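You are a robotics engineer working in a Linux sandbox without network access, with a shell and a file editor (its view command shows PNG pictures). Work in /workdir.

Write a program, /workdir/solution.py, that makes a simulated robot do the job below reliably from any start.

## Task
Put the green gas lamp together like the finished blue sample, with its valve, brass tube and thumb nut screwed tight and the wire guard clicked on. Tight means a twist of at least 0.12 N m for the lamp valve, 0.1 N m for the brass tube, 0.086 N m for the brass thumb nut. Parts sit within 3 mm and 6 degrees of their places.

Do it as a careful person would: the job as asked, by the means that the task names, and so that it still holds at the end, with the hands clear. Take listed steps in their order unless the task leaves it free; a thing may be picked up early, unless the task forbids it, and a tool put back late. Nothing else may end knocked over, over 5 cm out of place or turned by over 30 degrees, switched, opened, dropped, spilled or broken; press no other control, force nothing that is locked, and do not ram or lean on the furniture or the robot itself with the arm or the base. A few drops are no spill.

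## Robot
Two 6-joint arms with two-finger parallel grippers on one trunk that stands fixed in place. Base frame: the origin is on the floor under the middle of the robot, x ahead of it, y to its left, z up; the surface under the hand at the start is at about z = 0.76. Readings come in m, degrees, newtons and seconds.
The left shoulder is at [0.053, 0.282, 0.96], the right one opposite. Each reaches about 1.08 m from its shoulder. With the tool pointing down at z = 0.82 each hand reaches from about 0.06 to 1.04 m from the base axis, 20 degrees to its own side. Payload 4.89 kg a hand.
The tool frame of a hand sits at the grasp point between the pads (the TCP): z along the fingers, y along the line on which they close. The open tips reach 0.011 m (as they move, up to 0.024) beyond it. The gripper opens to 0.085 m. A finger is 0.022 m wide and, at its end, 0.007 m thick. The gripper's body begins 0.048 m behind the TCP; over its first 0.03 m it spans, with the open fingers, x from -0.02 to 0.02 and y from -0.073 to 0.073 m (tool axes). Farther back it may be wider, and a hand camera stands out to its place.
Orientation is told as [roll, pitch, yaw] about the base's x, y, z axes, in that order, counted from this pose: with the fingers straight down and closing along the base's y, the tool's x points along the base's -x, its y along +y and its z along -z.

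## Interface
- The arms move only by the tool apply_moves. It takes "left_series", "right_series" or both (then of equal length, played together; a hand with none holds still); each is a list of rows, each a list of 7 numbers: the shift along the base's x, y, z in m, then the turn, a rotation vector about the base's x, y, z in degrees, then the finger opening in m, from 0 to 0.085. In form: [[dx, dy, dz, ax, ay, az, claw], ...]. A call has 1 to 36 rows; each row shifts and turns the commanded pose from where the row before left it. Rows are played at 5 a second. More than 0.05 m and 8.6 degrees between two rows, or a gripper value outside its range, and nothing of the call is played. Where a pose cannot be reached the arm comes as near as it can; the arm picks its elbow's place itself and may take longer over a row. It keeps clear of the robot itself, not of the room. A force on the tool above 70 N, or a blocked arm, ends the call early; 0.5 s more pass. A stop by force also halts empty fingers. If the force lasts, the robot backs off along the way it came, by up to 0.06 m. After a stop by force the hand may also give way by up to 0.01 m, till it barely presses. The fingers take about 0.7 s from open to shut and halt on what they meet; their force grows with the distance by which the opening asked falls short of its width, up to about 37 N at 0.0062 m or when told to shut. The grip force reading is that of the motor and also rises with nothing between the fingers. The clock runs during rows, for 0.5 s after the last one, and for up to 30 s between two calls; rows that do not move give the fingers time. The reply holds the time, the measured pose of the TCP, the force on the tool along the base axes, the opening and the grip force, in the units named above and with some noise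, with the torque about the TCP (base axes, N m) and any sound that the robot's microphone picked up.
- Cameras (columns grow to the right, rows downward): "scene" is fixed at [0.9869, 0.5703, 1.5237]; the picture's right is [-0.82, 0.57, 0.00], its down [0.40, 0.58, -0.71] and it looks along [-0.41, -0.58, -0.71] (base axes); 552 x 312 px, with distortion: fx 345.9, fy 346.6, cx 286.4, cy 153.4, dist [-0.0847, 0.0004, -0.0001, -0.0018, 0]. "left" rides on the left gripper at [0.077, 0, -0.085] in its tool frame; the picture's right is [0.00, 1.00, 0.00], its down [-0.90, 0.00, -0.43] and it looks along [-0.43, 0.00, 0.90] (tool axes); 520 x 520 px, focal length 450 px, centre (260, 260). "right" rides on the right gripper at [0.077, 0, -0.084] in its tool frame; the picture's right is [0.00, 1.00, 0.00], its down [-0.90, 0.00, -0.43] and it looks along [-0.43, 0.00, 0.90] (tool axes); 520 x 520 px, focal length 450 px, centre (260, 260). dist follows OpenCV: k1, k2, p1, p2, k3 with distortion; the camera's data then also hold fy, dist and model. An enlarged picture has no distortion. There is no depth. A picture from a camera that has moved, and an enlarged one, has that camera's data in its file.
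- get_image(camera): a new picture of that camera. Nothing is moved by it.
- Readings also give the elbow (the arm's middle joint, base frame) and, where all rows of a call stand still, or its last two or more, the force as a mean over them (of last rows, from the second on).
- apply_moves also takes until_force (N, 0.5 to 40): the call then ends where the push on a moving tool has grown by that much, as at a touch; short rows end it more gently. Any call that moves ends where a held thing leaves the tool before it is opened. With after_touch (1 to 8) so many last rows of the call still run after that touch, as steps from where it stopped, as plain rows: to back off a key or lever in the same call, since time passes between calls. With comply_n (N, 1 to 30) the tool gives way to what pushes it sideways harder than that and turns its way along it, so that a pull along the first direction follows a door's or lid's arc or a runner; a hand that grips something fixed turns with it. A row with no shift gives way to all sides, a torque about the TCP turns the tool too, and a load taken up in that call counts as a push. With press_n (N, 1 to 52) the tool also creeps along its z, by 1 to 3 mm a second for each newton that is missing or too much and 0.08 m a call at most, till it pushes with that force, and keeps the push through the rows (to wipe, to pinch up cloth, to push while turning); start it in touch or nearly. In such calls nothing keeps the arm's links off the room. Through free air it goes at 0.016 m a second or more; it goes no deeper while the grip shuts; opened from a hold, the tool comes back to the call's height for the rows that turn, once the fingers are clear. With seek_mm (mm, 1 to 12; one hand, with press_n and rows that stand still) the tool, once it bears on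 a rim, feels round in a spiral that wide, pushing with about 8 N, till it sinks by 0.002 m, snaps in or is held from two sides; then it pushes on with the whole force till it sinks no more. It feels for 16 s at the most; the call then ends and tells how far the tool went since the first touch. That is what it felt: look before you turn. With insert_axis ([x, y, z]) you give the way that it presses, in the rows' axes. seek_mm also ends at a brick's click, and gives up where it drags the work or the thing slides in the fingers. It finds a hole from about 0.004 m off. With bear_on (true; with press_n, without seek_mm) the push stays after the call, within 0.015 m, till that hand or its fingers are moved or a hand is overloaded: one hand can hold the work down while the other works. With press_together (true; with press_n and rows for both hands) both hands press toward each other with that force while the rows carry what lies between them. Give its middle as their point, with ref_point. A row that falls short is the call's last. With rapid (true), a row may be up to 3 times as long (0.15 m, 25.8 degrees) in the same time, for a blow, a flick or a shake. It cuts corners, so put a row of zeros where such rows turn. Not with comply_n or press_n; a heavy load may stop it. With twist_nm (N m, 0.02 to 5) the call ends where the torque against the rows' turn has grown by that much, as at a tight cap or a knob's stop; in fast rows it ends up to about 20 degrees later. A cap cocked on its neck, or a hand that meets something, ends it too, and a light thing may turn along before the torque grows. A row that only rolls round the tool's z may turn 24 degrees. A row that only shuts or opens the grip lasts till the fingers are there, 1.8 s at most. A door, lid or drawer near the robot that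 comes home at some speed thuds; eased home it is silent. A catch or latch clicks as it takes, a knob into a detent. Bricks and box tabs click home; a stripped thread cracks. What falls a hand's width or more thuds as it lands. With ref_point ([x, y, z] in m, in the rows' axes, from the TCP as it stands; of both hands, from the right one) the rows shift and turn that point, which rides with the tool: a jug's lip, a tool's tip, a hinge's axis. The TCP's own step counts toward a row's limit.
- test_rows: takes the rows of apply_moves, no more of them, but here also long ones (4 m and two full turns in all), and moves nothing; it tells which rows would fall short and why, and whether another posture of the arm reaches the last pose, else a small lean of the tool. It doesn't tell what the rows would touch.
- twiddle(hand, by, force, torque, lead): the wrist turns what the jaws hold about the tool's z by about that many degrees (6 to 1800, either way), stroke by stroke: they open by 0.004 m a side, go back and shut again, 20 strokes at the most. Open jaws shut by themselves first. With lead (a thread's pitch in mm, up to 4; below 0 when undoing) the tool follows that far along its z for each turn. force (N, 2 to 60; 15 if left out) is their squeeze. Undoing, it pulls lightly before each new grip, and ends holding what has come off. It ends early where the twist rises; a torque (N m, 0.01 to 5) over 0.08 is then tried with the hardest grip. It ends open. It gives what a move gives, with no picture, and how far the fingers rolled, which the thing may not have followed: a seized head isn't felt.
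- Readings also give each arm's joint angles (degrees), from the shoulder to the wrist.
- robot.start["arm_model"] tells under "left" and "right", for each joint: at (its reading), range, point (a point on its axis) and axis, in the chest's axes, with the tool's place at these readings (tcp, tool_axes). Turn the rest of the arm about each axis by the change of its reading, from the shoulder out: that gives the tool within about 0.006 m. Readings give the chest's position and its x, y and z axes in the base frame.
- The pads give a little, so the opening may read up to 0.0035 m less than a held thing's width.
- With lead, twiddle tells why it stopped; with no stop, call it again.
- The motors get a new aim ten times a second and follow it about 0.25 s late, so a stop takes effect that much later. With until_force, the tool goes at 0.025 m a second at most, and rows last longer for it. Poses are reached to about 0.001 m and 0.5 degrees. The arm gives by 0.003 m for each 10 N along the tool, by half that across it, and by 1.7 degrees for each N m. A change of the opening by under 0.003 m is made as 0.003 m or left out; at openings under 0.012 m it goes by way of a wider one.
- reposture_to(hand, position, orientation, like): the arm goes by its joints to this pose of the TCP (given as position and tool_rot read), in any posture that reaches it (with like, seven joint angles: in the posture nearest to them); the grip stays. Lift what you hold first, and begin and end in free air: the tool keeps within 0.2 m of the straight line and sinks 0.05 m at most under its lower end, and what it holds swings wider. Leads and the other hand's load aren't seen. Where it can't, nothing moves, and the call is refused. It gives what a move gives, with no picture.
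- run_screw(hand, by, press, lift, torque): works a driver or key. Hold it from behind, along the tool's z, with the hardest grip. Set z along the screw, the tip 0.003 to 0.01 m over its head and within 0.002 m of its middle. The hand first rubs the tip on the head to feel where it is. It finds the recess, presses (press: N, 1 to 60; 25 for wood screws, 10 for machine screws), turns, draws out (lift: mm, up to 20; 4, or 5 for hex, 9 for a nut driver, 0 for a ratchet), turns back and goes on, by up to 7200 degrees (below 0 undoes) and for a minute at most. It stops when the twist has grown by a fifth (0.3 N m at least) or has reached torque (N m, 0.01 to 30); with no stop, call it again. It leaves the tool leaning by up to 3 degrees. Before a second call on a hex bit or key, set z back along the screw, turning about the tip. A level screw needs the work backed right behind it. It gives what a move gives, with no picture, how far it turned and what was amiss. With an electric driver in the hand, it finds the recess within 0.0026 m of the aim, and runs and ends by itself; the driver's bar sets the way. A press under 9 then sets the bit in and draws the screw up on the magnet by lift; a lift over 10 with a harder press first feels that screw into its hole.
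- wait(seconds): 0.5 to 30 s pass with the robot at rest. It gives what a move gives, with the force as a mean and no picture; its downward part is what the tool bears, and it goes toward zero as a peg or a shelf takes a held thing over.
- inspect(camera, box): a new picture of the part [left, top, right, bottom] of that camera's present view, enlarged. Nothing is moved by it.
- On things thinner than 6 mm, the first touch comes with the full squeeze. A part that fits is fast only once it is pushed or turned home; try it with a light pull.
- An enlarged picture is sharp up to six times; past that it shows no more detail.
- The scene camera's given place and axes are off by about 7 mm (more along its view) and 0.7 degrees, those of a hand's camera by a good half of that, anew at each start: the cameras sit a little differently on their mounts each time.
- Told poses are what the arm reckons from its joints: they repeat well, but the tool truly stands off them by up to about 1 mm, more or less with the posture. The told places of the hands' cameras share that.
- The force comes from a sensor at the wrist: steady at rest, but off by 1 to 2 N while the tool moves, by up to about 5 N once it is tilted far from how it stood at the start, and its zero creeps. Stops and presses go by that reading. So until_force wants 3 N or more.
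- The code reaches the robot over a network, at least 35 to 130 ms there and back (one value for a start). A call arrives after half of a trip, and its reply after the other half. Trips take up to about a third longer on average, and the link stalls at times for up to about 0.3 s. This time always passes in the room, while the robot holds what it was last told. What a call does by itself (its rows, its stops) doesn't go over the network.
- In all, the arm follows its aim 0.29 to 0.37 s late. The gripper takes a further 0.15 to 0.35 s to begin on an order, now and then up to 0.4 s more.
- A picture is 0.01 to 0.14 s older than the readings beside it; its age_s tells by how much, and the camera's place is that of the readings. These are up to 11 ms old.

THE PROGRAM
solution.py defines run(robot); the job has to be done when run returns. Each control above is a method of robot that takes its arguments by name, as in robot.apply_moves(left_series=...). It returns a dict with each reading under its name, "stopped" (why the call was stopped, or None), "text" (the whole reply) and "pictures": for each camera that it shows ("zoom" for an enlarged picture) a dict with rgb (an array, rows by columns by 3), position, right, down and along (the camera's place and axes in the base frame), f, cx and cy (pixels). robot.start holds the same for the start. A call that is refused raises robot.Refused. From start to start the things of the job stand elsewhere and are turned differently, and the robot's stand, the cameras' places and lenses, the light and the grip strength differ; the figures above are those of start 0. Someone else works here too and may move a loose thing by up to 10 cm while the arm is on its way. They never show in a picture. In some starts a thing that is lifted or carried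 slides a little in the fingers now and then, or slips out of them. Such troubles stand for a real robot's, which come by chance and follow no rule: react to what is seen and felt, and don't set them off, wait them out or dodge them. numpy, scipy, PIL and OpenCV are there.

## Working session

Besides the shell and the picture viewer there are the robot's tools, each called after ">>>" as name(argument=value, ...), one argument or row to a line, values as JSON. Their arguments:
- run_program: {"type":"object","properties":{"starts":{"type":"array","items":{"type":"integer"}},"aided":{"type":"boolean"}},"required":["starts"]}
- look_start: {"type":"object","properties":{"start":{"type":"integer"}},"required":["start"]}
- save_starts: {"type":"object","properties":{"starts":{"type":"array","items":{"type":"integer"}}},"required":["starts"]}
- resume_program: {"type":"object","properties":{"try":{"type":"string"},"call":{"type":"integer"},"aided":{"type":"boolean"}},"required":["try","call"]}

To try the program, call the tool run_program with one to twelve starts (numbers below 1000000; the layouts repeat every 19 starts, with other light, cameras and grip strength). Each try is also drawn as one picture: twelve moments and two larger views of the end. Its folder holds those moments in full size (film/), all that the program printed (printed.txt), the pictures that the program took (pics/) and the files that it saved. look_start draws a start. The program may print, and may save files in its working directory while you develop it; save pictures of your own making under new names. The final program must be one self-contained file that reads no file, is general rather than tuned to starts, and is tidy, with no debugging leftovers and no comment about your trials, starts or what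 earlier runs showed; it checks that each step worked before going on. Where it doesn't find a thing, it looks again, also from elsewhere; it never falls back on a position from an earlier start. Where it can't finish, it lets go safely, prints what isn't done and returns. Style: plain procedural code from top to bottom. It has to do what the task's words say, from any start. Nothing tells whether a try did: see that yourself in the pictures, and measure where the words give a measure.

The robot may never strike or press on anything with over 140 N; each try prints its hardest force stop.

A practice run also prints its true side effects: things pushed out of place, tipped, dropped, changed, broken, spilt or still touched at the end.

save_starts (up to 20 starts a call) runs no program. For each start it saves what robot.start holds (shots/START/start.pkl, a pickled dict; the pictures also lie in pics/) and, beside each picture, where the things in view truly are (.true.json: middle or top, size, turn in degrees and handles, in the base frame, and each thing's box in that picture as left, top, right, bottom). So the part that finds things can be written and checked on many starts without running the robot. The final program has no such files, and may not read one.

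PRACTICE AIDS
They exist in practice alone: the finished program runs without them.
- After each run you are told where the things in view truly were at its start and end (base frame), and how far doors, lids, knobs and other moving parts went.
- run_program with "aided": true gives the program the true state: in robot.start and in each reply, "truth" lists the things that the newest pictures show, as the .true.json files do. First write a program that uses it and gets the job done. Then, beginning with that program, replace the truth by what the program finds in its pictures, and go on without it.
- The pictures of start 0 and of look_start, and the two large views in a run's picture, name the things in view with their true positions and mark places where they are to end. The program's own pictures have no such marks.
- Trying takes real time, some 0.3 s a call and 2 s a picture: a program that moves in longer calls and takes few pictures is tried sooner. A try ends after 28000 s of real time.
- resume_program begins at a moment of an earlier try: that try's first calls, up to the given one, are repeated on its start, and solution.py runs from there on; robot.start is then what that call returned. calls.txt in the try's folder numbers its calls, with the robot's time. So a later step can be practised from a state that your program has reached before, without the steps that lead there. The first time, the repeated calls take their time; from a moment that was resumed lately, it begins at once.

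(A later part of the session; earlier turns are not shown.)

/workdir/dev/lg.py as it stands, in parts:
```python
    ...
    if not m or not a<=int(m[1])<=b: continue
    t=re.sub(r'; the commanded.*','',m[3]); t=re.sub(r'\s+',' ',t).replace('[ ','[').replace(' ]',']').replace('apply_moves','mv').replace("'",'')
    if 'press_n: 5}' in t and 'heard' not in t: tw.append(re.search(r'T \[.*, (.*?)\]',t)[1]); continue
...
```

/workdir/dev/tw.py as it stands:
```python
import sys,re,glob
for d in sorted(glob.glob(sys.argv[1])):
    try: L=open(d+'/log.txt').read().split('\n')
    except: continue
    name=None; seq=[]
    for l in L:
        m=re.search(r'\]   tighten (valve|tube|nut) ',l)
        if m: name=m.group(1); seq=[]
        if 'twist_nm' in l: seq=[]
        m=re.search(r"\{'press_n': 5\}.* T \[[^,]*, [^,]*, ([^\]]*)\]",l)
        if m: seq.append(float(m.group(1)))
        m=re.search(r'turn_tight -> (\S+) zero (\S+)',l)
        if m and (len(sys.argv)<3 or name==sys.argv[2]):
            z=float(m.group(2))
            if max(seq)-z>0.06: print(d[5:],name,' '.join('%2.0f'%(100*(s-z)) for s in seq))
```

>>> run_program(
  starts=[89,90,91,92,93,94,95,96,97,98,99,100],
  aided=true,
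)

```text
start 89: the program ran to its end; ended at 1335 s after 579 calls; force stops 0; side effects: none; picture: runs/056_start89/film.png
truly, at the start (base frame, m): green gas cartridge middle [0.795, -0.004, 0.811], turned -82.0 degrees; glass holder middle [0.615, 0.111, 0.767], turned -109.0 degrees; clay burner middle [0.743, -0.152, 0.77], turned -50.0 degrees; gas mantle middle [0.679, -0.104, 0.776], turned 153.0 degrees; lamp glass middle [0.866, 0.142, 0.799], turned -79.0 degrees; green lamp hood middle [0.757, 0.168, 0.771], turned -86.0 degrees; lamp valve middle [0.674, -0.385, 0.774], turned -60.0 degrees; brass tube middle [0.652, 0.008, 0.768], turned -164.0 degrees; wire guard middle [0.658, 0.289, 0.786], turned -107.0 degrees; brass thumb nut middle [0.645, -0.158, 0.766], turned -163.0 degrees; finished blue gas lamp middle [0.86, -0.29, 0.887], turned -90.0 degrees
truly, at the end (base frame, m): green gas cartridge middle [0.775, 0.004, 0.811], turned -84.0 degrees; glass holder middle [0.76, 0.003, 0.898], turned -72.0 degrees; clay burner middle [0.76, 0.002, 0.93], turned -110.0 degrees; gas mantle middle [0.76, 0.002, 0.946], turned 86.0 degrees; lamp glass middle [0.761, 0.003, 0.932], turned -7.0 degrees; green lamp hood middle [0.761, 0.003, 0.991], turned -9.0 degrees; lamp valve middle [0.756, -0.003, 0.878], turned -37.0 degrees; brass tube middle [0.76, 0.002, 0.911], turned 75.0 degrees; wire guard middle [0.76, 0.003, 0.95], turned 89.0 degrees; brass thumb nut middle [0.76, 0.003, 1.008], turned 164.0 degrees
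truly, parts that move: dial turns from 0 (shut) to 355 (open) degrees: 0 at the start, 0 to 0 on the way, 0 at the end
The lamp is put together.

start 90: the program ran to its end; ended at 1467 s after 602 calls; force stops 0; side effects: none; picture: runs/056_start90/film.png
truly, at the start (base frame, m): green gas cartridge middle [0.667, 0.036, 0.811], turned 18.0 degrees; glass holder middle [0.905, 0.045, 0.767], turned 87.0 degrees; clay burner middle [0.682, -0.123, 0.77], turned -13.0 degrees; gas mantle middle [0.818, 0.042, 0.776], turned -116.0 degrees; lamp glass middle [0.675, 0.196, 0.799], turned -106.0 degrees; green lamp hood middle [0.838, 0.157, 0.771], turned -88.0 degrees; lamp valve middle [0.831, -0.06, 0.774], turned -37.0 degrees; brass tube middle [0.69, -0.216, 0.768], turned 76.0 degrees; wire guard middle [0.692, 0.31, 0.786], turned -166.0 degrees; brass thumb nut middle [0.659, -0.283, 0.766], turned 9.0 degrees; finished blue gas lamp middle [0.86, -0.24, 0.887], turned -90.0 degrees
truly, at the end (base frame, m): green gas cartridge middle [0.666, 0.036, 0.811], turned 16.0 degrees; glass holder middle [0.67, 0.022, 0.898], turned -21.0 degrees; clay burner middle [0.67, 0.021, 0.93], turned -7.0 degrees; gas mantle middle [0.67, 0.021, 0.946], turned -121.0 degrees; lamp glass middle [0.67, 0.022, 0.932], turned -111.0 degrees; green lamp hood middle [0.67, 0.022, 0.991], turned -90.0 degrees; lamp valve middle [0.67, 0.015, 0.878], turned -7.0 degrees; brass tube middle [0.67, 0.021, 0.911], turned 158.0 degrees; wire guard middle [0.67, 0.022, 0.95], turned 40.0 degrees; brass thumb nut middle [0.67, 0.022, 1.008], turned -81.0 degrees
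truly, parts that move: dial turns from 0 (shut) to 355 (open) degrees: 0 at the start, 0 to 0 on the way, 0 at the end
Setback: the tube isn't between the fingers.
The lamp is put together.

start 91: the program ran to its end; ended at 1393 s after 603 calls; force stops 0; side effects: none; picture: runs/056_start91/film.png
truly, at the start (base frame, m): green gas cartridge middle [0.82, -0.07, 0.811], turned -62.0 degrees; glass holder middle [0.912, 0.109, 0.767], turned 103.0 degrees; clay burner middle [0.725, -0.214, 0.77], turned -160.0 degrees; gas mantle middle [0.663, -0.125, 0.776], turned 59.0 degrees; lamp glass middle [0.664, 0.089, 0.799], turned -147.0 degrees; green lamp hood middle [0.867, 0.214, 0.771], turned 106.0 degrees; lamp valve middle [0.76, 0.107, 0.774], turned -103.0 degrees; brass tube middle [0.684, -0.034, 0.768], turned -106.0 degrees; wire guard middle [0.728, 0.193, 0.786], turned 177.0 degrees; brass thumb nut middle [0.702, -0.279, 0.766], turned -137.0 degrees; finished blue gas lamp middle [0.86, -0.29, 0.887], turned -90.0 degrees; pepper mill middle [1.02, -0.25, 0.85], turned 90.0 degrees
truly, at the end (base frame, m): green gas cartridge middle [0.762, -0.013, 0.811], turned -67.0 degrees; glass holder middle [0.748, -0.019, 0.898], turned 137.0 degrees; clay burner middle [0.748, -0.018, 0.93], turned -137.0 degrees; gas mantle middle [0.748, -0.018, 0.946], turned 64.0 degrees; lamp glass middle [0.749, -0.019, 0.932], turned -72.0 degrees; green lamp hood middle [0.749, -0.019, 0.991], turned 173.0 degrees; lamp valve middle [0.755, -0.021, 0.878], turned 69.0 degrees; brass tube middle [0.749, -0.018, 0.911], turned -32.0 degrees; wire guard middle [0.748, -0.019, 0.95], turned 135.0 degrees; brass thumb nut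 middle [0.748, -0.019, 1.008], turned -169.0 degrees
truly, parts that move: dial turns from 0 (shut) to 355 (open) degrees: 0 at the start, 0 to 0 on the way, 0 at the end
The lamp is put together.

start 92: the program ran to its end; ended at 1471 s after 612 calls; force stops 0; side effects: none; picture: runs/056_start92/film.png
truly, at the start (base frame, m): green gas cartridge middle [0.833, 0.004, 0.811], turned -97.0 degrees; glass holder middle [0.696, -0.073, 0.767], turned 90.0 degrees; clay burner middle [0.785, -0.258, 0.77], turned 140.0 degrees; gas mantle middle [0.73, -0.158, 0.776], turned -114.0 degrees; lamp glass middle [0.694, 0.096, 0.799], turned -115.0 degrees; green lamp hood middle [0.863, 0.205, 0.771], turned -116.0 degrees; lamp valve middle [0.784, -0.127, 0.774], turned 164.0 degrees; brass tube middle [0.742, -0.323, 0.768], turned 17.0 degrees; wire guard middle [0.742, 0.222, 0.786], turned -106.0 degrees; brass thumb nut middle [0.685, -0.195, 0.766], turned 174.0 degrees; finished blue gas lamp middle [0.91, -0.34, 0.887], turned -90.0 degrees
truly, at the end (base frame, m): green gas cartridge middle [0.777, -0.005, 0.811], turned -108.0 degrees; glass holder middle [0.763, 0.0, 0.898], turned 38.0 degrees; clay burner middle [0.763, 0.0, 0.93], turned 89.0 degrees; gas mantle middle [0.763, 0.0, 0.946], turned 180.0 degrees; lamp glass middle [0.764, 0.0, 0.932], turned 138.0 degrees; green lamp hood middle [0.764, -0.001, 0.991], turned -56.0 degrees; lamp valve middle [0.759, -0.005, 0.878], turned -46.0 degrees; brass tube middle [0.763, 0.0, 0.911], turned -33.0 degrees; wire guard middle [0.763, 0.0, 0.95], turned 118.0 degrees; brass thumb nut middle [0.763, 0.0, 1.008], turned 140.0 degrees
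truly, parts that move: dial turns from 0 (shut) to 355 (open) degrees: 0 at the start, 0 to 0 on the way, 0 at the end
The lamp is put together.

start 93: the program ran to its end; ended at 1547 s after 627 calls; force stops 0; side effects: none; picture: runs/056_start93/film.png
truly, at the start (base frame, m): green gas cartridge middle [0.873, -0.02, 0.811], turned -63.0 degrees; glass holder middle [0.654, 0.144, 0.767], turned -3.0 degrees; clay burner middle [0.647, 0.001, 0.77], turned -77.0 degrees; gas mantle middle [0.633, 0.05, 0.776], turned 165.0 degrees; lamp glass middle [0.711, -0.024, 0.799], turned -20.0 degrees; green lamp hood middle [0.776, 0.154, 0.771], turned 179.0 degrees; lamp valve middle [0.723, -0.14, 0.774], turned 33.0 degrees; brass tube middle [0.648, -0.119, 0.768], turned 97.0 degrees; wire guard middle [0.74, 0.297, 0.786], turned -67.0 degrees; brass thumb nut middle [0.669, -0.278, 0.766], turned -99.0 degrees; dial middle [0.92, 0.37, 0.808], turned to 0.0 degrees (shut 0.0, open 355.0); kitchen timer middle [0.92, 0.37, 0.777], turned -110.0 degrees; finished blue gas lamp middle [0.86, -0.24, 0.887], turned -90.0 degrees
truly, at the end (base frame, m): green gas cartridge middle [0.773, 0.007, 0.811], turned -64.0 degrees; glass holder middle [0.759, 0.001, 0.898], turned 41.0 degrees; clay burner middle [0.76, 0.001, 0.93], turned 14.0 degrees; gas mantle middle [0.759, 0.001, 0.946], turned 91.0 degrees; lamp glass middle [0.76, 0.001, 0.932], turned -105.0 degrees; green lamp hood middle [0.759, 0.0, 0.991], turned -91.0 degrees; lamp valve middle [0.759, -0.006, 0.878], turned -6.0 degrees; brass tube middle [0.759, 0.001, 0.911], turned -50.0 degrees; wire guard middle [0.759, 0.001, 0.95], turned -114.0 degrees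; brass thumb nut middle [0.759, 0.001, 1.008], turned -112.0 degrees
truly, parts that move: dial turns from 0 (shut) to 355 (open) degrees: 0 at the start, 0 to 0 on the way, 0 at the end
Setback: the valve hasn't stayed where it was put.
The lamp is put together.

start 94: the program ran to its end; ended at 1428 s after 594 calls; force stops 0; side effects: none; picture: runs/056_start94/film.png
truly, at the start (base frame, m): green gas cartridge middle [0.927, -0.165, 0.811], turned -95.0 degrees; glass holder middle [0.866, 0.201, 0.767], turned 13.0 degrees; clay burner middle [0.838, -0.388, 0.77], turned 109.0 degrees; gas mantle middle [0.716, -0.291, 0.776], turned 51.0 degrees; lamp glass middle [0.728, -0.009, 0.799], turned -98.0 degrees; green lamp hood middle [0.951, 0.067, 0.771], turned 37.0 degrees; lamp valve middle [0.8, -0.212, 0.774], turned -111.0 degrees; brass tube middle [0.769, -0.097, 0.768], turned 54.0 degrees; wire guard middle [0.84, 0.009, 0.786], turned -8.0 degrees; brass thumb nut middle [0.777, -0.332, 0.766], turned 30.0 degrees; finished blue gas lamp middle [0.96, -0.39, 0.887], turned -90.0 degrees
truly, at the end (base frame, m): green gas cartridge middle [0.774, 0.0, 0.811], turned -95.0 degrees; glass holder middle [0.759, 0.0, 0.898], turned -11.0 degrees; clay burner middle [0.759, 0.001, 0.93], turned 86.0 degrees; gas mantle middle [0.759, 0.002, 0.946], turned -57.0 degrees; lamp glass middle [0.759, 0.001, 0.932], turned -22.0 degrees; green lamp hood middle [0.759, 0.0, 0.991], turned 114.0 degrees; brass tube middle [0.759, 0.001, 0.911], turned 45.0 degrees; wire guard middle [0.759, 0.0, 0.95], turned 151.0 degrees; brass thumb nut middle [0.759, 0.0, 1.008], turned 11.0 degrees
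truly, parts that move: dial turns from 0 (shut) to 355 (open) degrees: 0 at the start, 0 to 0 on the way, 0 at the end
The lamp is put together.

start 95: the program ran to its end; ended at 1518 s after 605 calls; force stops 0; side effects: none; picture: runs/056_start95/film.png
truly, at the start (base frame, m): green gas cartridge middle [0.842, 0.012, 0.811], turned 178.0 degrees; glass holder middle [0.653, 0.234, 0.767], turned -90.0 degrees; clay burner middle [0.632, -0.292, 0.77], turned -97.0 degrees; gas mantle middle [0.704, -0.155, 0.776], turned -31.0 degrees; lamp glass middle [0.764, 0.315, 0.799], turned -119.0 degrees; green lamp hood middle [0.665, -0.021, 0.771], turned -115.0 degrees; lamp valve middle [0.748, -0.246, 0.774], turned -83.0 degrees; brass tube middle [0.679, -0.218, 0.768], turned 172.0 degrees; wire guard middle [0.677, 0.117, 0.786], turned 82.0 degrees; brass thumb nut middle [0.751, -0.129, 0.766], turned 2.0 degrees; finished blue gas lamp middle [0.86, -0.19, 0.887], turned -90.0 degrees; dial middle [0.92, 0.42, 0.808], turned to 0.0 degrees (shut 0.0, open 355.0); sugar bowl lid middle [1.03, -0.35, 0.836], turned 90.0 degrees; kitchen timer middle [0.92, 0.42, 0.777], turned -110.0 degrees; pepper mill middle [1.02, -0.15, 0.85], turned 90.0 degrees; sugar bowl middle [1.03, -0.35, 0.792], turned 90.0 degrees
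truly, at the end (base frame, m): green gas cartridge middle [0.719, 0.045, 0.811], turned 178.0 degrees; glass holder middle [0.72, 0.061, 0.898], turned -140.0 degrees; clay burner middle [0.72, 0.061, 0.93], turned -137.0 degrees; gas mantle middle [0.721, 0.061, 0.946], turned -146.0 degrees; lamp glass middle [0.72, 0.061, 0.932], turned -139.0 degrees; green lamp hood middle [0.721, 0.061, 0.991], turned 176.0 degrees; lamp valve middle [0.716, 0.055, 0.878], turned -35.0 degrees; brass tube middle [0.72, 0.06, 0.911], turned -35.0 degrees; wire guard middle [0.72, 0.061, 0.95], turned 160.0 degrees; brass thumb nut middle [0.72, 0.061, 1.008], turned -3.0 degrees
truly, parts that move: dial turns from 0 (shut) to 355 (open) degrees: 0 at the start, 0 to 0 on the way, 0 at the end
Setback: the right camera's pictures of the hood don't agree.
The lamp is put together.

start 96: the program ran to its end; ended at 1482 s after 611 calls; force stops 0; side effects: none; picture: runs/056_start96/film.png
truly, at the start (base frame, m): green gas cartridge middle [0.927, -0.041, 0.811], turned 11.0 degrees; glass holder middle [0.95, 0.222, 0.767], turned 66.0 degrees; clay burner middle [0.742, -0.208, 0.77], turned 72.0 degrees; gas mantle middle [0.737, -0.055, 0.776], turned -141.0 degrees; lamp glass middle [0.77, 0.211, 0.799], turned -23.0 degrees; green lamp hood middle [0.774, 0.088, 0.771], turned -176.0 degrees; lamp valve middle [0.78, -0.283, 0.774], turned 59.0 degrees; brass tube middle [0.715, 0.007, 0.768], turned 132.0 degrees; wire guard middle [0.746, 0.327, 0.786], turned 138.0 degrees; brass thumb nut middle [0.655, 0.021, 0.766], turned -6.0 degrees; dial middle [0.97, 0.37, 0.808], turned to 0.0 degrees (shut 0.0, open 355.0); kitchen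 timer middle [0.97, 0.37, 0.777], turned -110.0 degrees
truly, at the end (base frame, m): green gas cartridge middle [0.726, -0.034, 0.811], turned 9.0 degrees; glass holder middle [0.728, -0.049, 0.898], turned 85.0 degrees; clay burner middle [0.728, -0.049, 0.93], turned 87.0 degrees; gas mantle middle [0.728, -0.049, 0.946], turned -151.0 degrees; lamp glass middle [0.728, -0.049, 0.932], turned 72.0 degrees; green lamp hood middle [0.729, -0.049, 0.991], turned -108.0 degrees; lamp valve middle [0.724, -0.053, 0.878], turned -47.0 degrees; brass tube middle [0.729, -0.049, 0.911], turned -54.0 degrees; wire guard middle [0.728, -0.049, 0.95], turned 119.0 degrees; brass thumb nut middle [0.728, -0.049, 1.008], turned -79.0 degrees
truly, parts that move: dial turns from 0 (shut) to 355 (open) degrees: 0 at the start, 0 to 0 on the way, 0 at the end
The lamp is put together.

start 97: the program ran to its end; ended at 1500 s after 594 calls; force stops 0; side effects: none; picture: runs/056_start97/film.png
truly, at the start (base frame, m): green gas cartridge middle [0.87, -0.021, 0.811], turned -98.0 degrees; glass holder middle [0.708, 0.082, 0.767], turned 38.0 degrees; clay burner middle [0.773, -0.367, 0.77], turned -55.0 degrees; gas mantle middle [0.944, -0.142, 0.776], turned 34.0 degrees; lamp glass middle [0.688, 0.224, 0.799], turned 80.0 degrees; green lamp hood middle [0.867, 0.151, 0.771], turned -69.0 degrees; lamp valve middle [0.739, -0.07, 0.774], turned -27.0 degrees; brass tube middle [0.73, -0.296, 0.768], turned -161.0 degrees; wire guard middle [0.848, 0.302, 0.786], turned 63.0 degrees; brass thumb nut middle [0.675, -0.108, 0.766], turned 170.0 degrees; finished blue gas lamp middle [0.91, -0.29, 0.887], turned -90.0 degrees
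truly, at the end (base frame, m): green gas cartridge middle [0.772, -0.005, 0.811], turned -121.0 degrees; glass holder middle [0.76, 0.003, 0.898], turned 70.0 degrees; clay burner middle [0.759, 0.003, 0.93], turned -89.0 degrees; gas mantle middle [0.759, 0.003, 0.946], turned -25.0 degrees; lamp glass middle [0.76, 0.003, 0.932], turned 146.0 degrees; green lamp hood middle [0.76, 0.003, 0.991], turned 12.0 degrees; lamp valve middle [0.753, 0.001, 0.878], turned -79.0 degrees; brass tube middle [0.759, 0.003, 0.911], turned -60.0 degrees; wire guard middle [0.76, 0.003, 0.95], turned 152.0 degrees; brass thumb nut middle [0.76, 0.003, 1.008], turned 141.0 degrees
truly, parts that move: dial turns from 0 (shut) to 355 (open) degrees: 0 at the start, 0 to 0 on the way, 0 at the end
Setback: the holder has slipped out of the fingers.
The lamp is put together.

start 98: the program ran to its end; ended at 1357 s after 581 calls; force stops 0; side effects: none; picture: runs/056_start98/film.png
truly, at the start (base frame, m): green gas cartridge middle [0.792, -0.06, 0.811], turned 159.0 degrees; glass holder middle [0.67, 0.163, 0.767], turned -29.0 degrees; clay burner middle [0.755, -0.237, 0.77], turned 39.0 degrees; gas mantle middle [0.637, -0.162, 0.776], turned 150.0 degrees; lamp glass middle [0.765, 0.173, 0.799], turned 0.0 degrees; green lamp hood middle [0.895, 0.137, 0.771], turned -110.0 degrees; lamp valve middle [0.694, -0.397, 0.774], turned -97.0 degrees; brass tube middle [0.661, -0.262, 0.768], turned 119.0 degrees; wire guard middle [0.755, 0.291, 0.786], turned -119.0 degrees; brass thumb nut middle [0.624, -0.084, 0.766], turned 153.0 degrees; finished blue gas lamp middle [0.86, -0.29, 0.887], turned -90.0 degrees
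truly, at the end (base frame, m): green gas cartridge middle [0.745, -0.034, 0.811], turned 158.0 degrees; glass holder middle [0.75, -0.02, 0.898], turned 15.0 degrees; clay burner middle [0.751, -0.02, 0.93], turned 77.0 degrees; gas mantle middle [0.75, -0.02, 0.946], turned 166.0 degrees; lamp glass middle [0.75, -0.02, 0.932], turned 77.0 degrees; green lamp hood middle [0.75, -0.019, 0.991], turned -33.0 degrees; brass tube middle [0.75, -0.02, 0.911], turned -20.0 degrees; wire guard middle [0.75, -0.02, 0.95], turned 123.0 degrees; brass thumb nut middle [0.75, -0.02, 1.008], turned 111.0 degrees
truly, parts that move: dial turns from 0 (shut) to 355 (open) degrees: 0 at the start, 0 to 0 on the way, 0 at the end
The lamp is put together.

start 99: the program ran to its end; ended at 1613 s after 684 calls; force stops 0; side effects: none; picture: runs/056_start99/film.png
truly, at the start (base frame, m): green gas cartridge middle [0.848, -0.075, 0.811], turned 101.0 degrees; glass holder middle [0.659, 0.084, 0.767], turned 94.0 degrees; clay burner middle [0.693, -0.16, 0.77], turned 87.0 degrees; gas mantle middle [0.74, -0.314, 0.776], turned -141.0 degrees; lamp glass middle [0.702, 0.268, 0.799], turned 66.0 degrees; green lamp hood middle [0.814, 0.12, 0.771], turned -19.0 degrees; lamp valve middle [0.691, -0.248, 0.774], turned 45.0 degrees; brass tube middle [0.679, -0.332, 0.768], turned -101.0 degrees; wire guard middle [0.816, 0.257, 0.786], turned -38.0 degrees; brass thumb nut middle [0.676, -0.408, 0.766], turned -43.0 degrees; finished blue gas lamp middle [0.86, -0.29, 0.887], turned -90.0 degrees
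truly, at the end (base frame, m): green gas cartridge middle [0.718, -0.053, 0.811], turned 97.0 degrees; glass holder middle [0.733, -0.052, 0.898], turned 100.0 degrees; clay burner middle [0.734, -0.052, 0.93], turned 78.0 degrees; gas mantle middle [0.734, -0.052, 0.946], turned 121.0 degrees; lamp glass middle [0.734, -0.052, 0.932], turned 120.0 degrees; green lamp hood middle [0.734, -0.051, 0.991], turned 67.0 degrees; lamp valve middle [0.731, -0.058, 0.878], turned -20.0 degrees; brass tube middle [0.733, -0.052, 0.911], turned -42.0 degrees; wire guard middle [0.733, -0.052, 0.95], turned 152.0 degrees; brass thumb nut middle [0.733, -0.052, 1.008], turned -135.0 degrees
truly, parts that move: dial turns from 0 (shut) to 355 (open) degrees: 0 at the start, 0 to 0 on the way, 0 at the end
Setback: the holder has slipped out of the fingers.
The lamp is put together.

start 100: the program ran to its end; ended at 1383 s after 565 calls; force stops 0; side effects: none; picture: runs/056_start100/film.png
truly, at the start (base frame, m): green gas cartridge middle [0.755, -0.02, 0.811], turned -90.0 degrees; glass holder middle [0.647, 0.115, 0.767], turned -92.0 degrees; clay burner middle [0.628, -0.324, 0.77], turned 167.0 degrees; gas mantle middle [0.627, -0.092, 0.776], turned 33.0 degrees; lamp glass middle [0.718, 0.254, 0.799], turned 81.0 degrees; green lamp hood middle [0.749, 0.149, 0.771], turned 1.0 degrees; lamp valve middle [0.631, 0.023, 0.774], turned 64.0 degrees; brass tube middle [0.757, -0.164, 0.768], turned 51.0 degrees; wire guard middle [0.872, 0.193, 0.786], turned 67.0 degrees; brass thumb nut middle [0.718, -0.24, 0.766], turned -71.0 degrees; finished blue gas lamp middle [0.86, -0.29, 0.887], turned -90.0 degrees; dial middle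 [0.92, 0.32, 0.808], turned to 0.0 degrees (shut 0.0, open 355.0); kitchen timer middle [0.92, 0.32, 0.777], turned -110.0 degrees
truly, at the end (base frame, m): green gas cartridge middle [0.755, -0.023, 0.811], turned -95.0 degrees; glass holder middle [0.74, -0.021, 0.898], turned -99.0 degrees; clay burner middle [0.74, -0.021, 0.93], turned -170.0 degrees; gas mantle middle [0.74, -0.021, 0.946], turned 41.0 degrees; lamp glass middle [0.74, -0.022, 0.932], turned 131.0 degrees; green lamp hood middle [0.741, -0.022, 0.991], turned 69.0 degrees; lamp valve middle [0.746, -0.019, 0.878], turned 112.0 degrees; brass tube middle [0.74, -0.021, 0.911], turned 3.0 degrees; wire guard middle [0.74, -0.021, 0.95], turned 151.0 degrees; brass thumb nut middle [0.74, -0.021, 1.008], turned -120.0 degrees
truly, parts that move: dial turns from 0 (shut) to 355 (open) degrees: 0 at the start, 0 to 0 on the way, 0 at the end
The lamp is put together.
```

```bash
cd /workdir; for n in valve tube nut; do python3 dev/tw.py 'runs/056_start*' $n; done | sed 's/056_start//' | paste -d'|' - - | cut -c1-200; grep -H UNDO runs/056_start*/log.txt | sed 's/runs.056_start//; s/.log.txt:\[[^]]*\]//; s/0\.//g' | sort -k3,3 | cut -c1-150; grep -h -i "heard" runs/056_start*/log.txt | sed 's/.*heard/heard/' | sort | uniq -c; grep -h FINAL runs/056_start*/log.txt | grep -oE "t[0-9]+( |$)" | sort | uniq -c
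```

```text
100 valve 13 18 21|100 valve 14 16 18 24
89 valve 13 17 20 20|89 valve 10 13 17 19 23
90 valve 15 16 18 22|91 valve 12 15 16 20 22
91 valve 10 14 18 19|92 valve 15 19 17 19
92 valve 10 12 15 18 20|93 valve 13 17 18 22
93 valve 11 12 15 20 20|94 valve 14 18 21
94 valve  4  8 14 16 18 22|95 valve 15 16 20 22
96 valve 15 17 21|97 valve 11 14 16 22
98 valve 13 16 18 21|98 valve  7  9 13 15 20 21
99 valve 13 16 18 21|99 valve 14 16 18 20
100 tube 14 20 17|89 tube 13 12  7 15 16 15
89 tube 14 17 18|90 tube 10 16 18
90 tube 12 10  8 12 14 18|91 tube 12 14 16 15
91 tube 12 16 20|92 tube 12  9 13 15 18
93 tube  7 10 12 15 16 21|93 tube 12 18 18
94 tube  8 12 14 16 16|95 tube 11 14 17 17
95 tube 16 16 10 10 12 18 20|96 tube 15 17 18
96 tube  8 12 16 16|97 tube 12 17 17
97 tube 10 12 15 16|98 tube 13 15 18
98 tube 12 12 12 14 20|99 tube 13 15 17
99 tube 10  8 12 16 20|100 nut 13 13 14 15 19
100 nut 10 12 12 16 16|89 nut 13 15 17
89 nut 10  8 12 15 16|90 nut  2 12 12 16 18
90 nut 10 15 16 19|91 nut 14 17 21
91 nut  8 10 12 15 14 21|92 nut 14 16 17
92 nut 12 15 18|93 nut 13 18 16
93 nut 10 10 16 16|94 nut 13 17 21
94 nut 10 11 11 16 16|95 nut 13 18 22
95 nut  8 12 12 14 10 16 16 16|96 nut 10 12 16 20
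96 nut 14 23 18|97 nut 16 19 22
97 nut 12 14 15 18|98 nut 15 20 21
98 nut  9 13 12 16 15|99 nut 12 23 21
99 nut 11 12 14 13 17|99 nut  9  9 11 14 17
99 nut 11 14 15 15|
100 UNDO nut 17 17 18 17 16 15 12 12 10 10 08 07 yaws -95/109/-102/0/-124 -95/131/-80/22/-100
89 UNDO nut 12 14 16 12 11 07 04 02 01 02 02 01 yaws -84/-36/-71/75/166 -84/-36/-71/76/-175
90 UNDO nut 15 15 18 17 14 12 10 07 03 04 03 02 yaws 16/-7/-21/158/-78 16/-7/-21/158/-59
91 UNDO nut 18 18 18 18 16 16 15 15 12 12 11 10 yaws -67/69/137/-32/-168 -67/91/159/-10/-144
92 UNDO nut 19 17 18 13 10 07 05 02 00 02 01 02 yaws -108/-46/38/-34/138 -108/-43/41/-30/162
93 UNDO nut 20 19 19 17 16 16 14 14 14 13 13 09 yaws -64/-12/35/-56/-119 -64/9/57/-34/-95
94 UNDO nut 19 20 17 19 17 16 17 14 13 10 10 08 yaws -95/-35/-14/42/7 -95/-13/8/64/31
95 UNDO nut 18 20 20 18 17 17 16 14 12 12 10 08 yaws 178/-35/-140/-35/-4 178/-14/-118/-13/20
96 UNDO nut 20 18 15 14 10 10 06 04 03 01 03 03 yaws 9/-47/85/-54/-79 9/-44/89/-51/-56
97 UNDO nut 17 17 18 18 15 15 13 12 11 09 09 07 yaws -121/-86/64/-67/133 -121/-64/86/-44/157
98 UNDO nut 18 22 19 17 17 16 15 16 12 10 10 10 yaws 158/-27/12/-23/107 158/-5/34/0/131
99 UNDO nut 16 18 13 09 08 09 06 04 05 03 02 04 yaws 96/-22/98/-44/-139 96/-17/103/-40/-116
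99 UNDO nut 17 18 17 18 15 15 14 12 12 11 08 08 yaws 96/-22/98/-44/-129 96/-1/120/-22/-106
89 UNDO tube 14 12 07 04 02 01 03 03 02 02 03 02 yaws -83/-35/-70/78 -83/-35/-70/102
90 UNDO tube 11 10 14 13 11 07 01 00 01 01 01 03 yaws 17/-6/65/160 16/-7/-20/-149
91 UNDO tube 06 10 11 16 08 05 03 00 01 01 00 00 yaws -67/70/138/-29 -67/70/139/-12
93 UNDO tube 19 16 13 09 05 04 04 03 03 02 02 02 yaws -64/-12/35/-54 -64/-11/37/-31
95 UNDO tube 14 10 08 03 01 03 02 02 02 02 02 02 yaws 179/-35/-114/-32 179/-35/-114/-9
96 UNDO tube 07 11 13 12 12 06 02 01 02 02 02 -00 yaws 9/-46/87/-52 9/-46/87/-34
97 UNDO tube 13 10 08 03 01 01 02 02 01 03 04 03 yaws -121/-84/66/-64 -121/-84/66/-40
98 UNDO tube 12 11 07 03 01 01 02 03 01 03 01 01 yaws 158/-27/12/-22 158/-27/12/2
99 UNDO tube 12 11 07 04 02 02 00 01 01 01 02 01 yaws 96/-22/98/-43 96/-22/98/-19
100 UNDO valve 19 17 17 17 15 10 11 10 08 07 06 05 yaws -95/119 -95/143
89 UNDO valve 22 23 19 18 18 16 12 11 10 08 06 04 yaws -82/-32 -82/-9
91 UNDO valve 23 22 20 19 16 14 13 12 10 07 08 04 yaws -65/73 -65/97
92 UNDO valve 22 24 23 20 19 17 16 14 12 11 09 07 yaws -107/-43 -107/-19
93 UNDO valve 20 19 17 14 12 12 11 08 07 05 03 02 yaws -63/-6 -63/17
94 UNDO valve 17 20 17 16 13 12 10 09 08 03 04 01 yaws -95/-29 -95/-5
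98 UNDO valve 22 19 17 16 14 11 09 08 07 06 04 02 yaws 158/-23 158/1
99 UNDO valve 22 22 18 17 15 14 11 10 09 06 05 03 yaws 96/-18 96/6
      1 heard: pop / stopped in row 8 (right hand): TOUCH; the commanded pose now lies on the row's line, as far along as the tool got
     13 heard: snap
     12 t0
     96 t0 
```

```bash
cd /workdir && grep -l "heard: pop" runs/056_start*/log.txt; f=$(grep -l "heard: pop" runs/056_start*/log.txt); grep -B12 -A22 "heard: pop" $f | cut -c1-230; grep -l "heard: pop" runs/*/log.txt
```

```text
runs/056_start100/log.txt
[439 1081.2]      apply_moves l {'until_force': 4} [0.7396, -0.0213, 1.0152] yaw 50.2 F [-0.4, 0.2, 0.4] T [-0.03, -0.07, 0.02] w 0.0207 stopped in row 26 (left hand): TOUCH; the commanded pose now
[439 1087.0]     feel True left [ 0.01 -0.2   8.06]
[442 1090.4]    o089 shows_at hood True [ 0.7395 -0.0215  0.9809] d [-0.2 -0.3  0.2] [-0.  0. -0.] m 0.90 0.90 0.18 0.16 cpu 0.7 true [0.74, -0.021, 0.991] tilt 0
[442 1090.4] STEP 23 mount ('nut',) real 1401
[442 1090.4]   put_on nut
[442 1090.4]   pick right nut [ 0.718 -0.239  0.76 ] tilt 0 head -0 lean 0
[446 1105.0]    o090 measure nut  [ 0.7176 -0.2393  0.76  ] d [-0.4 -0.2  0.1] [-0.  0. -0.] m 0.85 0.34 0.37 0.54 0.23 0.25 cpu 0.2 true [0.718, -0.24, 0.766] tilt 0
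[448 1110.6]     feel False left [ 0.07 -0.28 -0.58]
[449 1110.6]    o091 shows_at nut True [ 0.7172 -0.2395  0.7603] d [-0.4 -0.2  0.3] [ 0.  0. -0.] m 0.90 0.90 0.52 0.91 cpu 0.1 true [0.718, -0.24, 0.766] tilt 0
[451 1114.5]   pick -> True w 21.5
[453 1124.1]    o092 measure stud  [ 0.7399 -0.0216  1.002 ] d [ 0.2 -0.4 -0. ] [-0. -0.  0.] m 0.74 0.81 0.28 cpu 0.2 
[454 1124.1]   o093 check_hold nut True m [0.85 0.83 0.83 0.84 0.79] moved [ 0.1 -0.1  0.2] rot [0.1 0.5 0. ] held [ 0.1 -0.1 26.3] fit [0.7298 0.0318 1.0236] true [0.73, 0.032, 1.03] tilt 0
[456 1127.5]      apply_moves r {'until_force': 4} [0.7402, -0.0215, 1.0323] yaw 100.2 F [0.1, -0.5, 0.9] T [0.08, 0.0, -0.01] w 0.0215 heard: pop / stopped in row 8 (right hand): TOUCH; the commanded pose now lies on the row's li
[456 1129.6]     feel True left [ 0.36 -0.03  7.98]
[457 1129.6]      apply_moves r {'press_n': 5} [0.7402, -0.0213, 1.032] yaw 10.4 F [-0.5, 0.5, 3.6] T [0.09, 0.12, 0.01] w 0.0215 
[458 1132.7]      apply_moves r {'press_n': 1} [0.7402, -0.0211, 1.032] yaw 10.4 F [0.4, -0.4, -0.1] T [0.1, 0.08, -0.02] w 0.0215 
[459 1134.3]      apply_moves r {} [0.7405, -0.0219, 1.0319] yaw 10.4 F [0.2, -0.8, -0.1] T [0.12, 0.02, 0.0] w 0.0351 heard: snap
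[461 1137.7]    o094 shows_at nut True [ 0.74   -0.0209  1.0066] d [0.1 0.7 0.1] [-0.  1. -0.] m 0.91 0.93 0.92 0.53 cpu 0.4 true [0.74, -0.021, 1.013] tilt 0
[461 1137.7]   tighten nut cartridge -95.0 valve 109.0 holder -102.0 tube 0.0 burner -172.0 mantle 39.0 glass 130.0 guard 149.0 hood 67.0 nut -60.0
[463 1141.6]    o095 measure nut  [ 0.7403 -0.0209  1.0067] d [0.4 0.7 0.2] [0. 0. 0.] m 0.85 0.31 0.24 cpu 0.3 true [0.74, -0.021, 1.013] tilt 0
[465 1146.8]     feel False left [-0.1   0.53 -0.49]
[470 1153.3]      apply_moves r {'twist_nm': 0.06} [0.7405, -0.0212, 1.032] yaw -80.1 F [0.4, -2.7, -0.4] T [0.17, 0.01, -0.01] w 0.0215 
[475 1168.5]      apply_moves r {'twist_nm': 0.06} [0.7404, -0.021, 1.0317] yaw -79.8 F [0.1, -0.9, -0.2] T [0.13, 0.0, -0.01] w 0.0218 
[480 1183.9]      apply_moves r {'twist_nm': 0.06} [0.7405, -0.0212, 1.0314] yaw -79.6 F [0.2, -0.8, -0.4] T [0.1, 0.04, -0.01] w 0.0218 
[485 1200.0]      apply_moves r {'twist_nm': 0.06} [0.7405, -0.0213, 1.0309] yaw -79.9 F [0.8, -0.4, -0.3] T [0.08, 0.06, -0.01] w 0.0215 
[490 1216.9]      apply_moves r {'twist_nm': 0.06} [0.7404, -0.0212, 1.0307] yaw -80.0 F [0.2, -0.9, 2.5] T [0.1, 0.05, 0.01] w 0.0218 
[495 1234.9]      apply_moves r {'twist_nm': 0.06} [0.7403, -0.0211, 1.0294] yaw -80.1 F [0.2, -0.7, 2.6] T [0.12, 0.01, 0.0] w 0.0215 
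[500 1250.0]      apply_moves r {'twist_nm': 0.06} [0.7405, -0.021, 1.0284] yaw -24.7 F [0.3, -0.8, -0.1] T [0.13, 0.03, -0.01] w 0.0218 
[501 1258.0]      apply_moves r {'twist_nm': 0.06} [0.7405, -0.0211, 1.0282] yaw -80.3 F [0.1, -0.9, -0.1] T [0.13, -0.02, -0.01] w 0.0218 
[506 1271.0]      apply_moves r {'twist_nm': 0.06} [0.74, -0.0209, 1.0284] yaw 150.2 F [0.1, -0.8, 0.0] T [0.14, 0.02, -0.13] w 0.0215 stopped in row 13 (right hand): the torque grew by the amount asked; the commanded pose is now 
[507 1274.3]      apply_moves r {'press_n': 5} [0.74, -0.0208, 1.0284] yaw 146.8 F [0.2, -0.9, 5.2] T [0.11, 0.08, 0.11] w 0.0215 
[508 1276.0]      apply_moves r {'press_n': 5} [0.74, -0.0208, 1.0283] yaw 142.8 F [0.0, -1.0, 5.9] T [0.14, 0.03, 0.11] w 0.0215 
[509 1277.8]      apply_moves r {'press_n': 5} [0.7399, -0.0207, 1.0283] yaw 138.8 F [0.5, -0.7, 6.2] T [0.12, 0.05, 0.12] w 0.0215 
[510 1279.5]      apply_moves r {'press_n': 5} [0.7399, -0.0207, 1.0282] yaw 134.8 F [0.3, -0.6, 6.0] T [0.1, 0.07, 0.13] w 0.0215 
[511 1281.2]      apply_moves r {'press_n': 5} [0.7399, -0.0206, 1.0282] yaw 130.8 F [0.3, -0.5, 6.0] T [0.12, 0.06, 0.17] w 0.0215 
runs/048_start80/log.txt
runs/051_start69/log.txt
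runs/054_start83/log.txt
runs/054_start86/log.txt
runs/054_start88/log.txt
runs/056_start100/log.txt
```

```bash
cd /workdir && for s in 90 93 95; do echo "== $s"; grep -B7 -A3 "PRINT Setback" runs/056_start$s/log.txt | cut -c1-330; done
```

```text
== 90
[192  520.2]    o040 shows_at holder True [0.6709 0.0199 0.89  ] d [-0.1  0.  -0. ] [-0. -0.  0.] m 0.90 0.90 0.23 0.34 cpu 0.5 true [0.672, 0.021, 0.898] tilt 0
[192  520.2] STEP 17 mount ('tube',) real 848
[192  520.2]   put_on tube
[192  520.2]   pick right tube [ 0.687 -0.234  0.769] tilt 90 head 77 lean 40
[197  536.8]    o041 measure tube  [ 0.686  -0.2334  0.769 ] d [-0.7  0.6  0.4] [-0.  0. -1.] m 0.80 0.81 0.81 0.44 0.42 0.51 0.38 0.33 cpu 1.2 true [0.69, -0.216, 0.768] tilt 90
[199  543.2]     feel False left [-0.42 -0.71  0.35]
[200  543.2]    o042 shows_at tube False [ 0.6866 -0.2338  0.7696] d [ 0.6 -0.4  1.1] [ 0. -0. -0.] m 0.01 0.02 0.02 0.02 cpu 0.2 true [0.735, -0.267, 0.769] tilt 90
[200  543.2] PRINT Setback: the tube isn't between the fingers.
[200  543.2]   empty_hands 
[212  570.8]   table [ 0.59   1.155 -0.65   0.445] sample [ 846 -241] | cartridge [672  20] | valve [672  20] err 6 | holder [672  20] err 1 | hood [839 156] err 1 | mantle [818  41] err 1 | tube [ 736 -268] L err 1 | nut [ 659 -283] err 0 | guard [695 310] L err 3 | burner [ 682 -123] err 0 | glass [675 195] err 1
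[212  570.8]   put_on tube
== 93
[125  350.1]    o029 shows_at valve True [ 0.7059 -0.1251  0.7754] d [-0.3 -0.  -0.4] [ 0.  0. -0.] m 0.88 0.86 0.52 0.52 cpu 0.3 true [0.723, -0.14, 0.774] tilt 90
[127  354.7]   pick -> True w 42.9
[127  354.7]   set_down [ 0.714 -0.182  0.776] tilt 90 head -118
[129  358.6]   o030 check_hold valve True m [0.87 0.87 0.87 0.87 0.86] moved [ 0.5 -0.3  0.1] rot [-0.1 -0.1  0.2] held [ 0.9 21.2 10. ] fit [ 0.714  -0.1814  0.8108] true [0.71, -0.203, 0.81] tilt 90
[131  361.8]      apply_moves r {'until_force': 4} [0.7052, -0.2016, 0.7859] yaw -27.5 F [0.9, -0.5, 0.6] T [0.08, 0.1, 0.02] w 0.0429 stopped in row 13 (right hand): TOUCH; the commanded pose no
[131  365.1]     feel True left [-0.05 -0.16 12.05]
[134  368.9]    o031 shows_at valve False [ 0.7171 -0.1841  0.7759] d [ 2.9 -1.8 -0. ] [ 0.  1. -0.] m 0.49 0.72 0.50 0.47 cpu 0.3 true [0.713, -0.206, 0.774] tilt 90
[134  368.9] PRINT Setback: the valve hasn't stayed where it was put.
[134  368.9]   empty_hands 
[145  392.1]   table [ 0.595  1.155 -0.65   0.445] sample [ 847 -240] | cartridge [760  -1] | hood [776 153] err 1 | valve [ 709 -202] L err 6 | holder [654 144] err 0 | tube [ 649 -121] L err 2 | mantle [632  49] err 1 | nut [ 670 -278] err 1 | guard [739 298] L err 1 | burner [647   1] err 0 | glass [ 721 -365] err 2
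[145  392.1]   put_on valve
== 95
[ 27   95.1]    o004 sighting hood  [ 0.6636 -0.0143  0.7645] d [4.7 5.4 4.5] [ 0.  0. -0.] m 0.03 cpu 0.3 true [0.687, -0.08, 0.771] tilt 0
[ 30  102.1]    o005 sighting hood  [ 0.6598 -0.0082  0.7585] d [ 1.  11.4 -1.5] [ 0. -0. -0.] m 0.03 cpu 0.3 true [0.687, -0.08, 0.771] tilt 0
[ 33  107.4]    o006 sighting hood  [ 0.6626 -0.0276  0.7815] d [ 3.7 -7.9 21.5] [-0. -0.  0.] m 0.05 cpu 0.3 true [0.687, -0.08, 0.771] tilt 0
[ 36  112.7]    o007 sighting hood  [ 0.6592 -0.0056  0.7705] d [ 0.3 14.  10.5] [ 0. -0. -0.] m 0.03 cpu 0.4 true [0.687, -0.08, 0.771] tilt 0
[ 39  117.3]    o008 sighting hood  [ 0.6749 -0.0316  0.7587] d [ 16.  -11.9  -1.3] [-0.  0.  0.] m 0.05 cpu 0.3 true [0.687, -0.08, 0.771] tilt 0
[ 41  122.3]    o009 sighting hood  [ 0.665  -0.002   0.7672] d [ 6.1 17.7  7.2] [-0.  0.  0.] m 0.02 cpu 0.3 true [0.687, -0.08, 0.771] tilt 0
[ 44  129.3]    o010 sighting hood  [ 0.6663 -0.004   0.7631] d [ 7.4 15.7  3.1] [-0.  0.  0.] m 0.02 cpu 0.3 true [0.687, -0.08, 0.771] tilt 0
[ 44  129.3] PRINT Setback: the right camera's pictures of the hood don't agree.
[ 44  129.3]   empty_hands 
[ 54  152.7]   table [ 0.595  1.155 -0.64   0.495] sample [ 841 -188] | cartridge [847  30] | hood [690 -83] err 4 | valve [ 743 -242] L err 7 | holder [655 232] err 3 | mantle [ 707 -157] err 4 | nut [ 754 -131] err 4 | tube [ 675 -216] L err 5 | guard [680 112] L err 6 | burner [ 625 -291] err 7 | glass [765 315] err 1
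[ 59  198.5]      apply_moves r {'until_force': 3.5} [0.7401, 0.0, 0.7836] yaw -0.1 F [0.1, -0.4, 0.7] T [0.05, -0.01, 0.01] w 0.0203 stopped in row 23 (right hand): TOUCH; the commanded pose no
```

```bash
cd /workdir && for f in $(grep -l "heard: pop" runs/*/log.txt); do echo "== $f"; grep -E "heard|STEP (2[0-4])|UNDO nut|rock_lamp \[|tighten nut" $f | sed -E 's/ T \[[^]]*\]//; s/the commanded.*//; s/cartridge.*//' | cut -c1-200; done; grep -h heard runs/*/log.txt | sed -E 's/.*(heard[^/]*).*/\1/' | sort | uniq -c
```

```text
== runs/048_start80/log.txt
[292  774.8] STEP 20 mount ('glass',) real 1133
[311  824.8] STEP 21 mount ('guard',) real 1195
[353  919.6]      apply_moves l {'press_n': 32} [0.75, -0.0196, 1.0019] yaw 40.0 F [-3.1, 2.4, 31.1] w 0.018 heard: snap
[358  929.2] STEP 22 mount ('hood',) real 1334
[375  965.9] STEP 23 mount ('nut',) real 1372
[389 1002.1]      apply_moves r {'until_force': 4} [0.7505, -0.0194, 1.0324] yaw 109.7 F [-0.2, 0.6, -0.1] w 0.0216 heard: pop / stopped in row 6 (right hand): TOUCH; 
[392 1008.5]      apply_moves r {} [0.7507, -0.0189, 1.032] yaw 20.1 F [0.0, 0.8, 1.1] w 0.0353 heard: snap
[394 1012.0]   tighten nut 
[445 1168.4] STEP 24 mantle_is_straight () real 1850
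== runs/051_start69/log.txt
[492 1257.4]      apply_moves r {} [0.6532, -0.1553, 1.0181] yaw 10.7 F [-2.4, 0.3, 9.7] w 0.0211 heard: pop
== runs/054_start83/log.txt
[419 1037.7] STEP 20 mount ('glass',) real 1177
[438 1085.4] STEP 21 mount ('guard',) real 1227
[478 1181.2]      apply_moves l {'press_n': 32} [0.7598, 0.0, 1.0017] yaw 39.9 F [-3.5, 1.5, 30.7] w 0.0181 heard: snap
[483 1190.6] STEP 22 mount ('hood',) real 1350
[500 1227.4] STEP 23 mount ('nut',) real 1388
[515 1263.0]      apply_moves r {'press_n': 5} [0.7601, 0.0004, 1.0317] yaw 30.4 F [-1.9, -0.3, 5.5] w 0.0216 heard: pop
[517 1267.5]      apply_moves r {} [0.7604, -0.0002, 1.0316] yaw 30.3 F [0.1, -0.8, -0.1] w 0.0357 heard: snap
[519 1270.9]   tighten nut 
[589 1459.2] UNDO nut 0.16 0.15 0.13 0.11 0.11 0.11 0.06 0.07 0.05 yaws -101/111/-29/-116 -101/136/-4/-89
[592 1464.1]   tighten nut 
[608 1490.0] STEP 24 straighten_mantle () real 1907
== runs/054_start86/log.txt
[365  889.2] STEP 20 mount ('glass',) real 1011
[384  936.8] STEP 21 mount ('guard',) real 1053
[427 1031.8]      apply_moves l {'press_n': 42} [0.751, -0.0217, 1.0017] yaw 50.0 F [-2.6, 2.0, 41.7] w 0.0177 heard: snap
[432 1041.3] STEP 22 mount ('hood',) real 1180
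[449 1077.7] STEP 23 mount ('nut',) real 1220
[465 1117.0]      apply_moves r {'until_force': 4} [0.7513, -0.022, 1.0332] yaw 109.8 F [-0.4, -0.4, 0.9] w 0.0219 heard: pop / stopped in row 8 (right hand): TOUCH; 
[468 1123.7]      apply_moves r {} [0.7512, -0.0217, 1.0329] yaw 20.1 F [-0.3, -0.2, 0.2] w 0.0355 heard: snap
[470 1127.1]   tighten nut 
[541 1320.8] UNDO nut 0.05 0.01 0.02 0.03 0.02 0.02 0.03 0.04 0.03 yaws 87/-25/-16/-39 87/-25/-11/-12
[544 1325.8]   tighten nut 
[562 1355.1] STEP 24 straighten_mantle () real 1782
== runs/054_start88/log.txt
[424 1026.7] STEP 20 mount ('glass',) real 1153
[442 1068.4] STEP 21 mount ('guard',) real 1196
[484 1166.1]      apply_moves l {'press_n': 32} [0.7307, -0.0423, 1.0028] yaw 40.1 F [-4.2, 1.9, 32.0] w 0.0176 heard: snap
[489 1175.5] STEP 22 mount ('hood',) real 1322
[506 1212.8] STEP 23 mount ('nut',) real 1362
[520 1247.3]      apply_moves r {'until_force': 4} [0.7302, -0.0422, 1.0333] yaw 40.1 F [-0.5, 0.0, 1.4] w 0.022 heard: pop / stopped in row 8 (right hand): TOUCH; 
[523 1254.0]      apply_moves r {} [0.7301, -0.0417, 1.033] yaw -50.0 F [0.0, 0.0, 0.6] w 0.036 heard: snap
[525 1257.3]   tighten nut 
[603 1452.0] UNDO nut 0.15 0.10 0.12 0.08 0.07 0.05 0.02 -0.01 0.01 yaws -36/44/-18/179 -36/49/-12/-155
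[606 1457.0]   tighten nut 
[622 1483.5] STEP 24 straighten_mantle () real 1892
[626 1494.3]   rock_lamp [0.5   0.866 0.   ] 2 
[635 1523.9]   tighten nut 
[670 1585.7] UNDO nut 0.06 0.08 0.08 0.07 0.05 0.06 0.02 0.01 0.01 yaws -36/44/-25/171 -36/68/1/-162
[673 1590.8]   tighten nut 
== runs/056_start100/log.txt
[346  863.1] STEP 20 mount ('glass',) real 1155
[365  911.4] STEP 21 mount ('guard',) real 1199
[420 1043.5]      apply_moves l {'press_n': 22} [0.7393, -0.0207, 1.0033] yaw 40.2 F [-0.8, -1.2, 21.8] w 0.0179 heard: snap
[425 1053.1] STEP 22 mount ('hood',) real 1357
[442 1090.4] STEP 23 mount ('nut',) real 1401
[456 1127.5]      apply_moves r {'until_force': 4} [0.7402, -0.0215, 1.0323] yaw 100.2 F [0.1, -0.5, 0.9] w 0.0215 heard: pop / stopped in row 8 (right hand): TOUCH; 
[459 1134.3]      apply_moves r {} [0.7405, -0.0219, 1.0319] yaw 10.4 F [0.2, -0.8, -0.1] w 0.0351 heard: snap
[461 1137.7]   tighten nut 
[537 1322.8] UNDO nut 0.17 0.17 0.18 0.17 0.16 0.15 0.12 0.12 0.10 0.10 0.08 0.07 yaws -95/109/-102/0/-124 -95/131/-80/22/-100
[540 1328.1]   tighten nut 
[558 1357.3] STEP 24 straighten_mantle () real 1907
      2 heard: pop
      4 heard: pop 
     69 heard: snap
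      1 heard: thud 
```

```bash
cd /workdir && n=0; for f in runs/03[48]_*/log.txt runs/048_*/log.txt runs/054_*/log.txt runs/056_*/log.txt; do if grep -q "STEP 22" $f; then n=$((n+1)); grep -q "heard: snap" $f || echo "no snap $f"; fi; done; echo $n; grep -h "heard: snap" runs/0[345][468]_*/log.txt | grep -oE "press_n': [0-9]+" | sort | uniq -c; grep -n "sounds" src/*.py; grep -B6 -A12 "heard: pop" runs/051_start69/log.txt | cut -c1-200; grep -h "heard: thud" runs/*/log.txt | cut -c1-250
```

```text
52
     19 press_n': 22
     30 press_n': 32
      3 press_n': 42
src/40_arm.py:141:    now.sounds += [text for text in now.reading["text"].splitlines() if text.startswith("heard")]
src/80_mount.py:64:    now.offered, now.proud, now.sounds = name, touch, []
src/80_mount.py:200:    return any("snap" in sound or "click" in sound for sound in now.sounds)
src/90_run.py:66:    now.offered, now.proud, now.sounds = None, 0.0, []
[471 1239.5]      wait 0.0 0.02
[475 1242.8]      wait 0.0 -0.01
[479 1246.1]      wait -0.01 -0.05
[483 1249.5]      wait 0.0 -0.03
[487 1252.8]      wait -0.01 -0.06
[491 1256.2]      wait 0.0 -0.01
[492 1257.4]      apply_moves r {} [0.6532, -0.1553, 1.0181] yaw 10.7 F [-2.4, 0.3, 9.7] T [0.04, -0.26, -0.17] w 0.0211 heard: pop
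[495 1259.5]      wait -0.01 -0.16
[499 1268.0]      wait -0.02 0.04
[138  374.0]      apply_moves r {} [0.7525, -0.1741, 0.9405] yaw 15.9 F [0.3, -0.3, 0.4] T [0.06, 0.03, 0.0] w 0.0 heard: thud / stopped in row 7 (right hand): the held thing left the tool; the commanded pose is now the measured one
```

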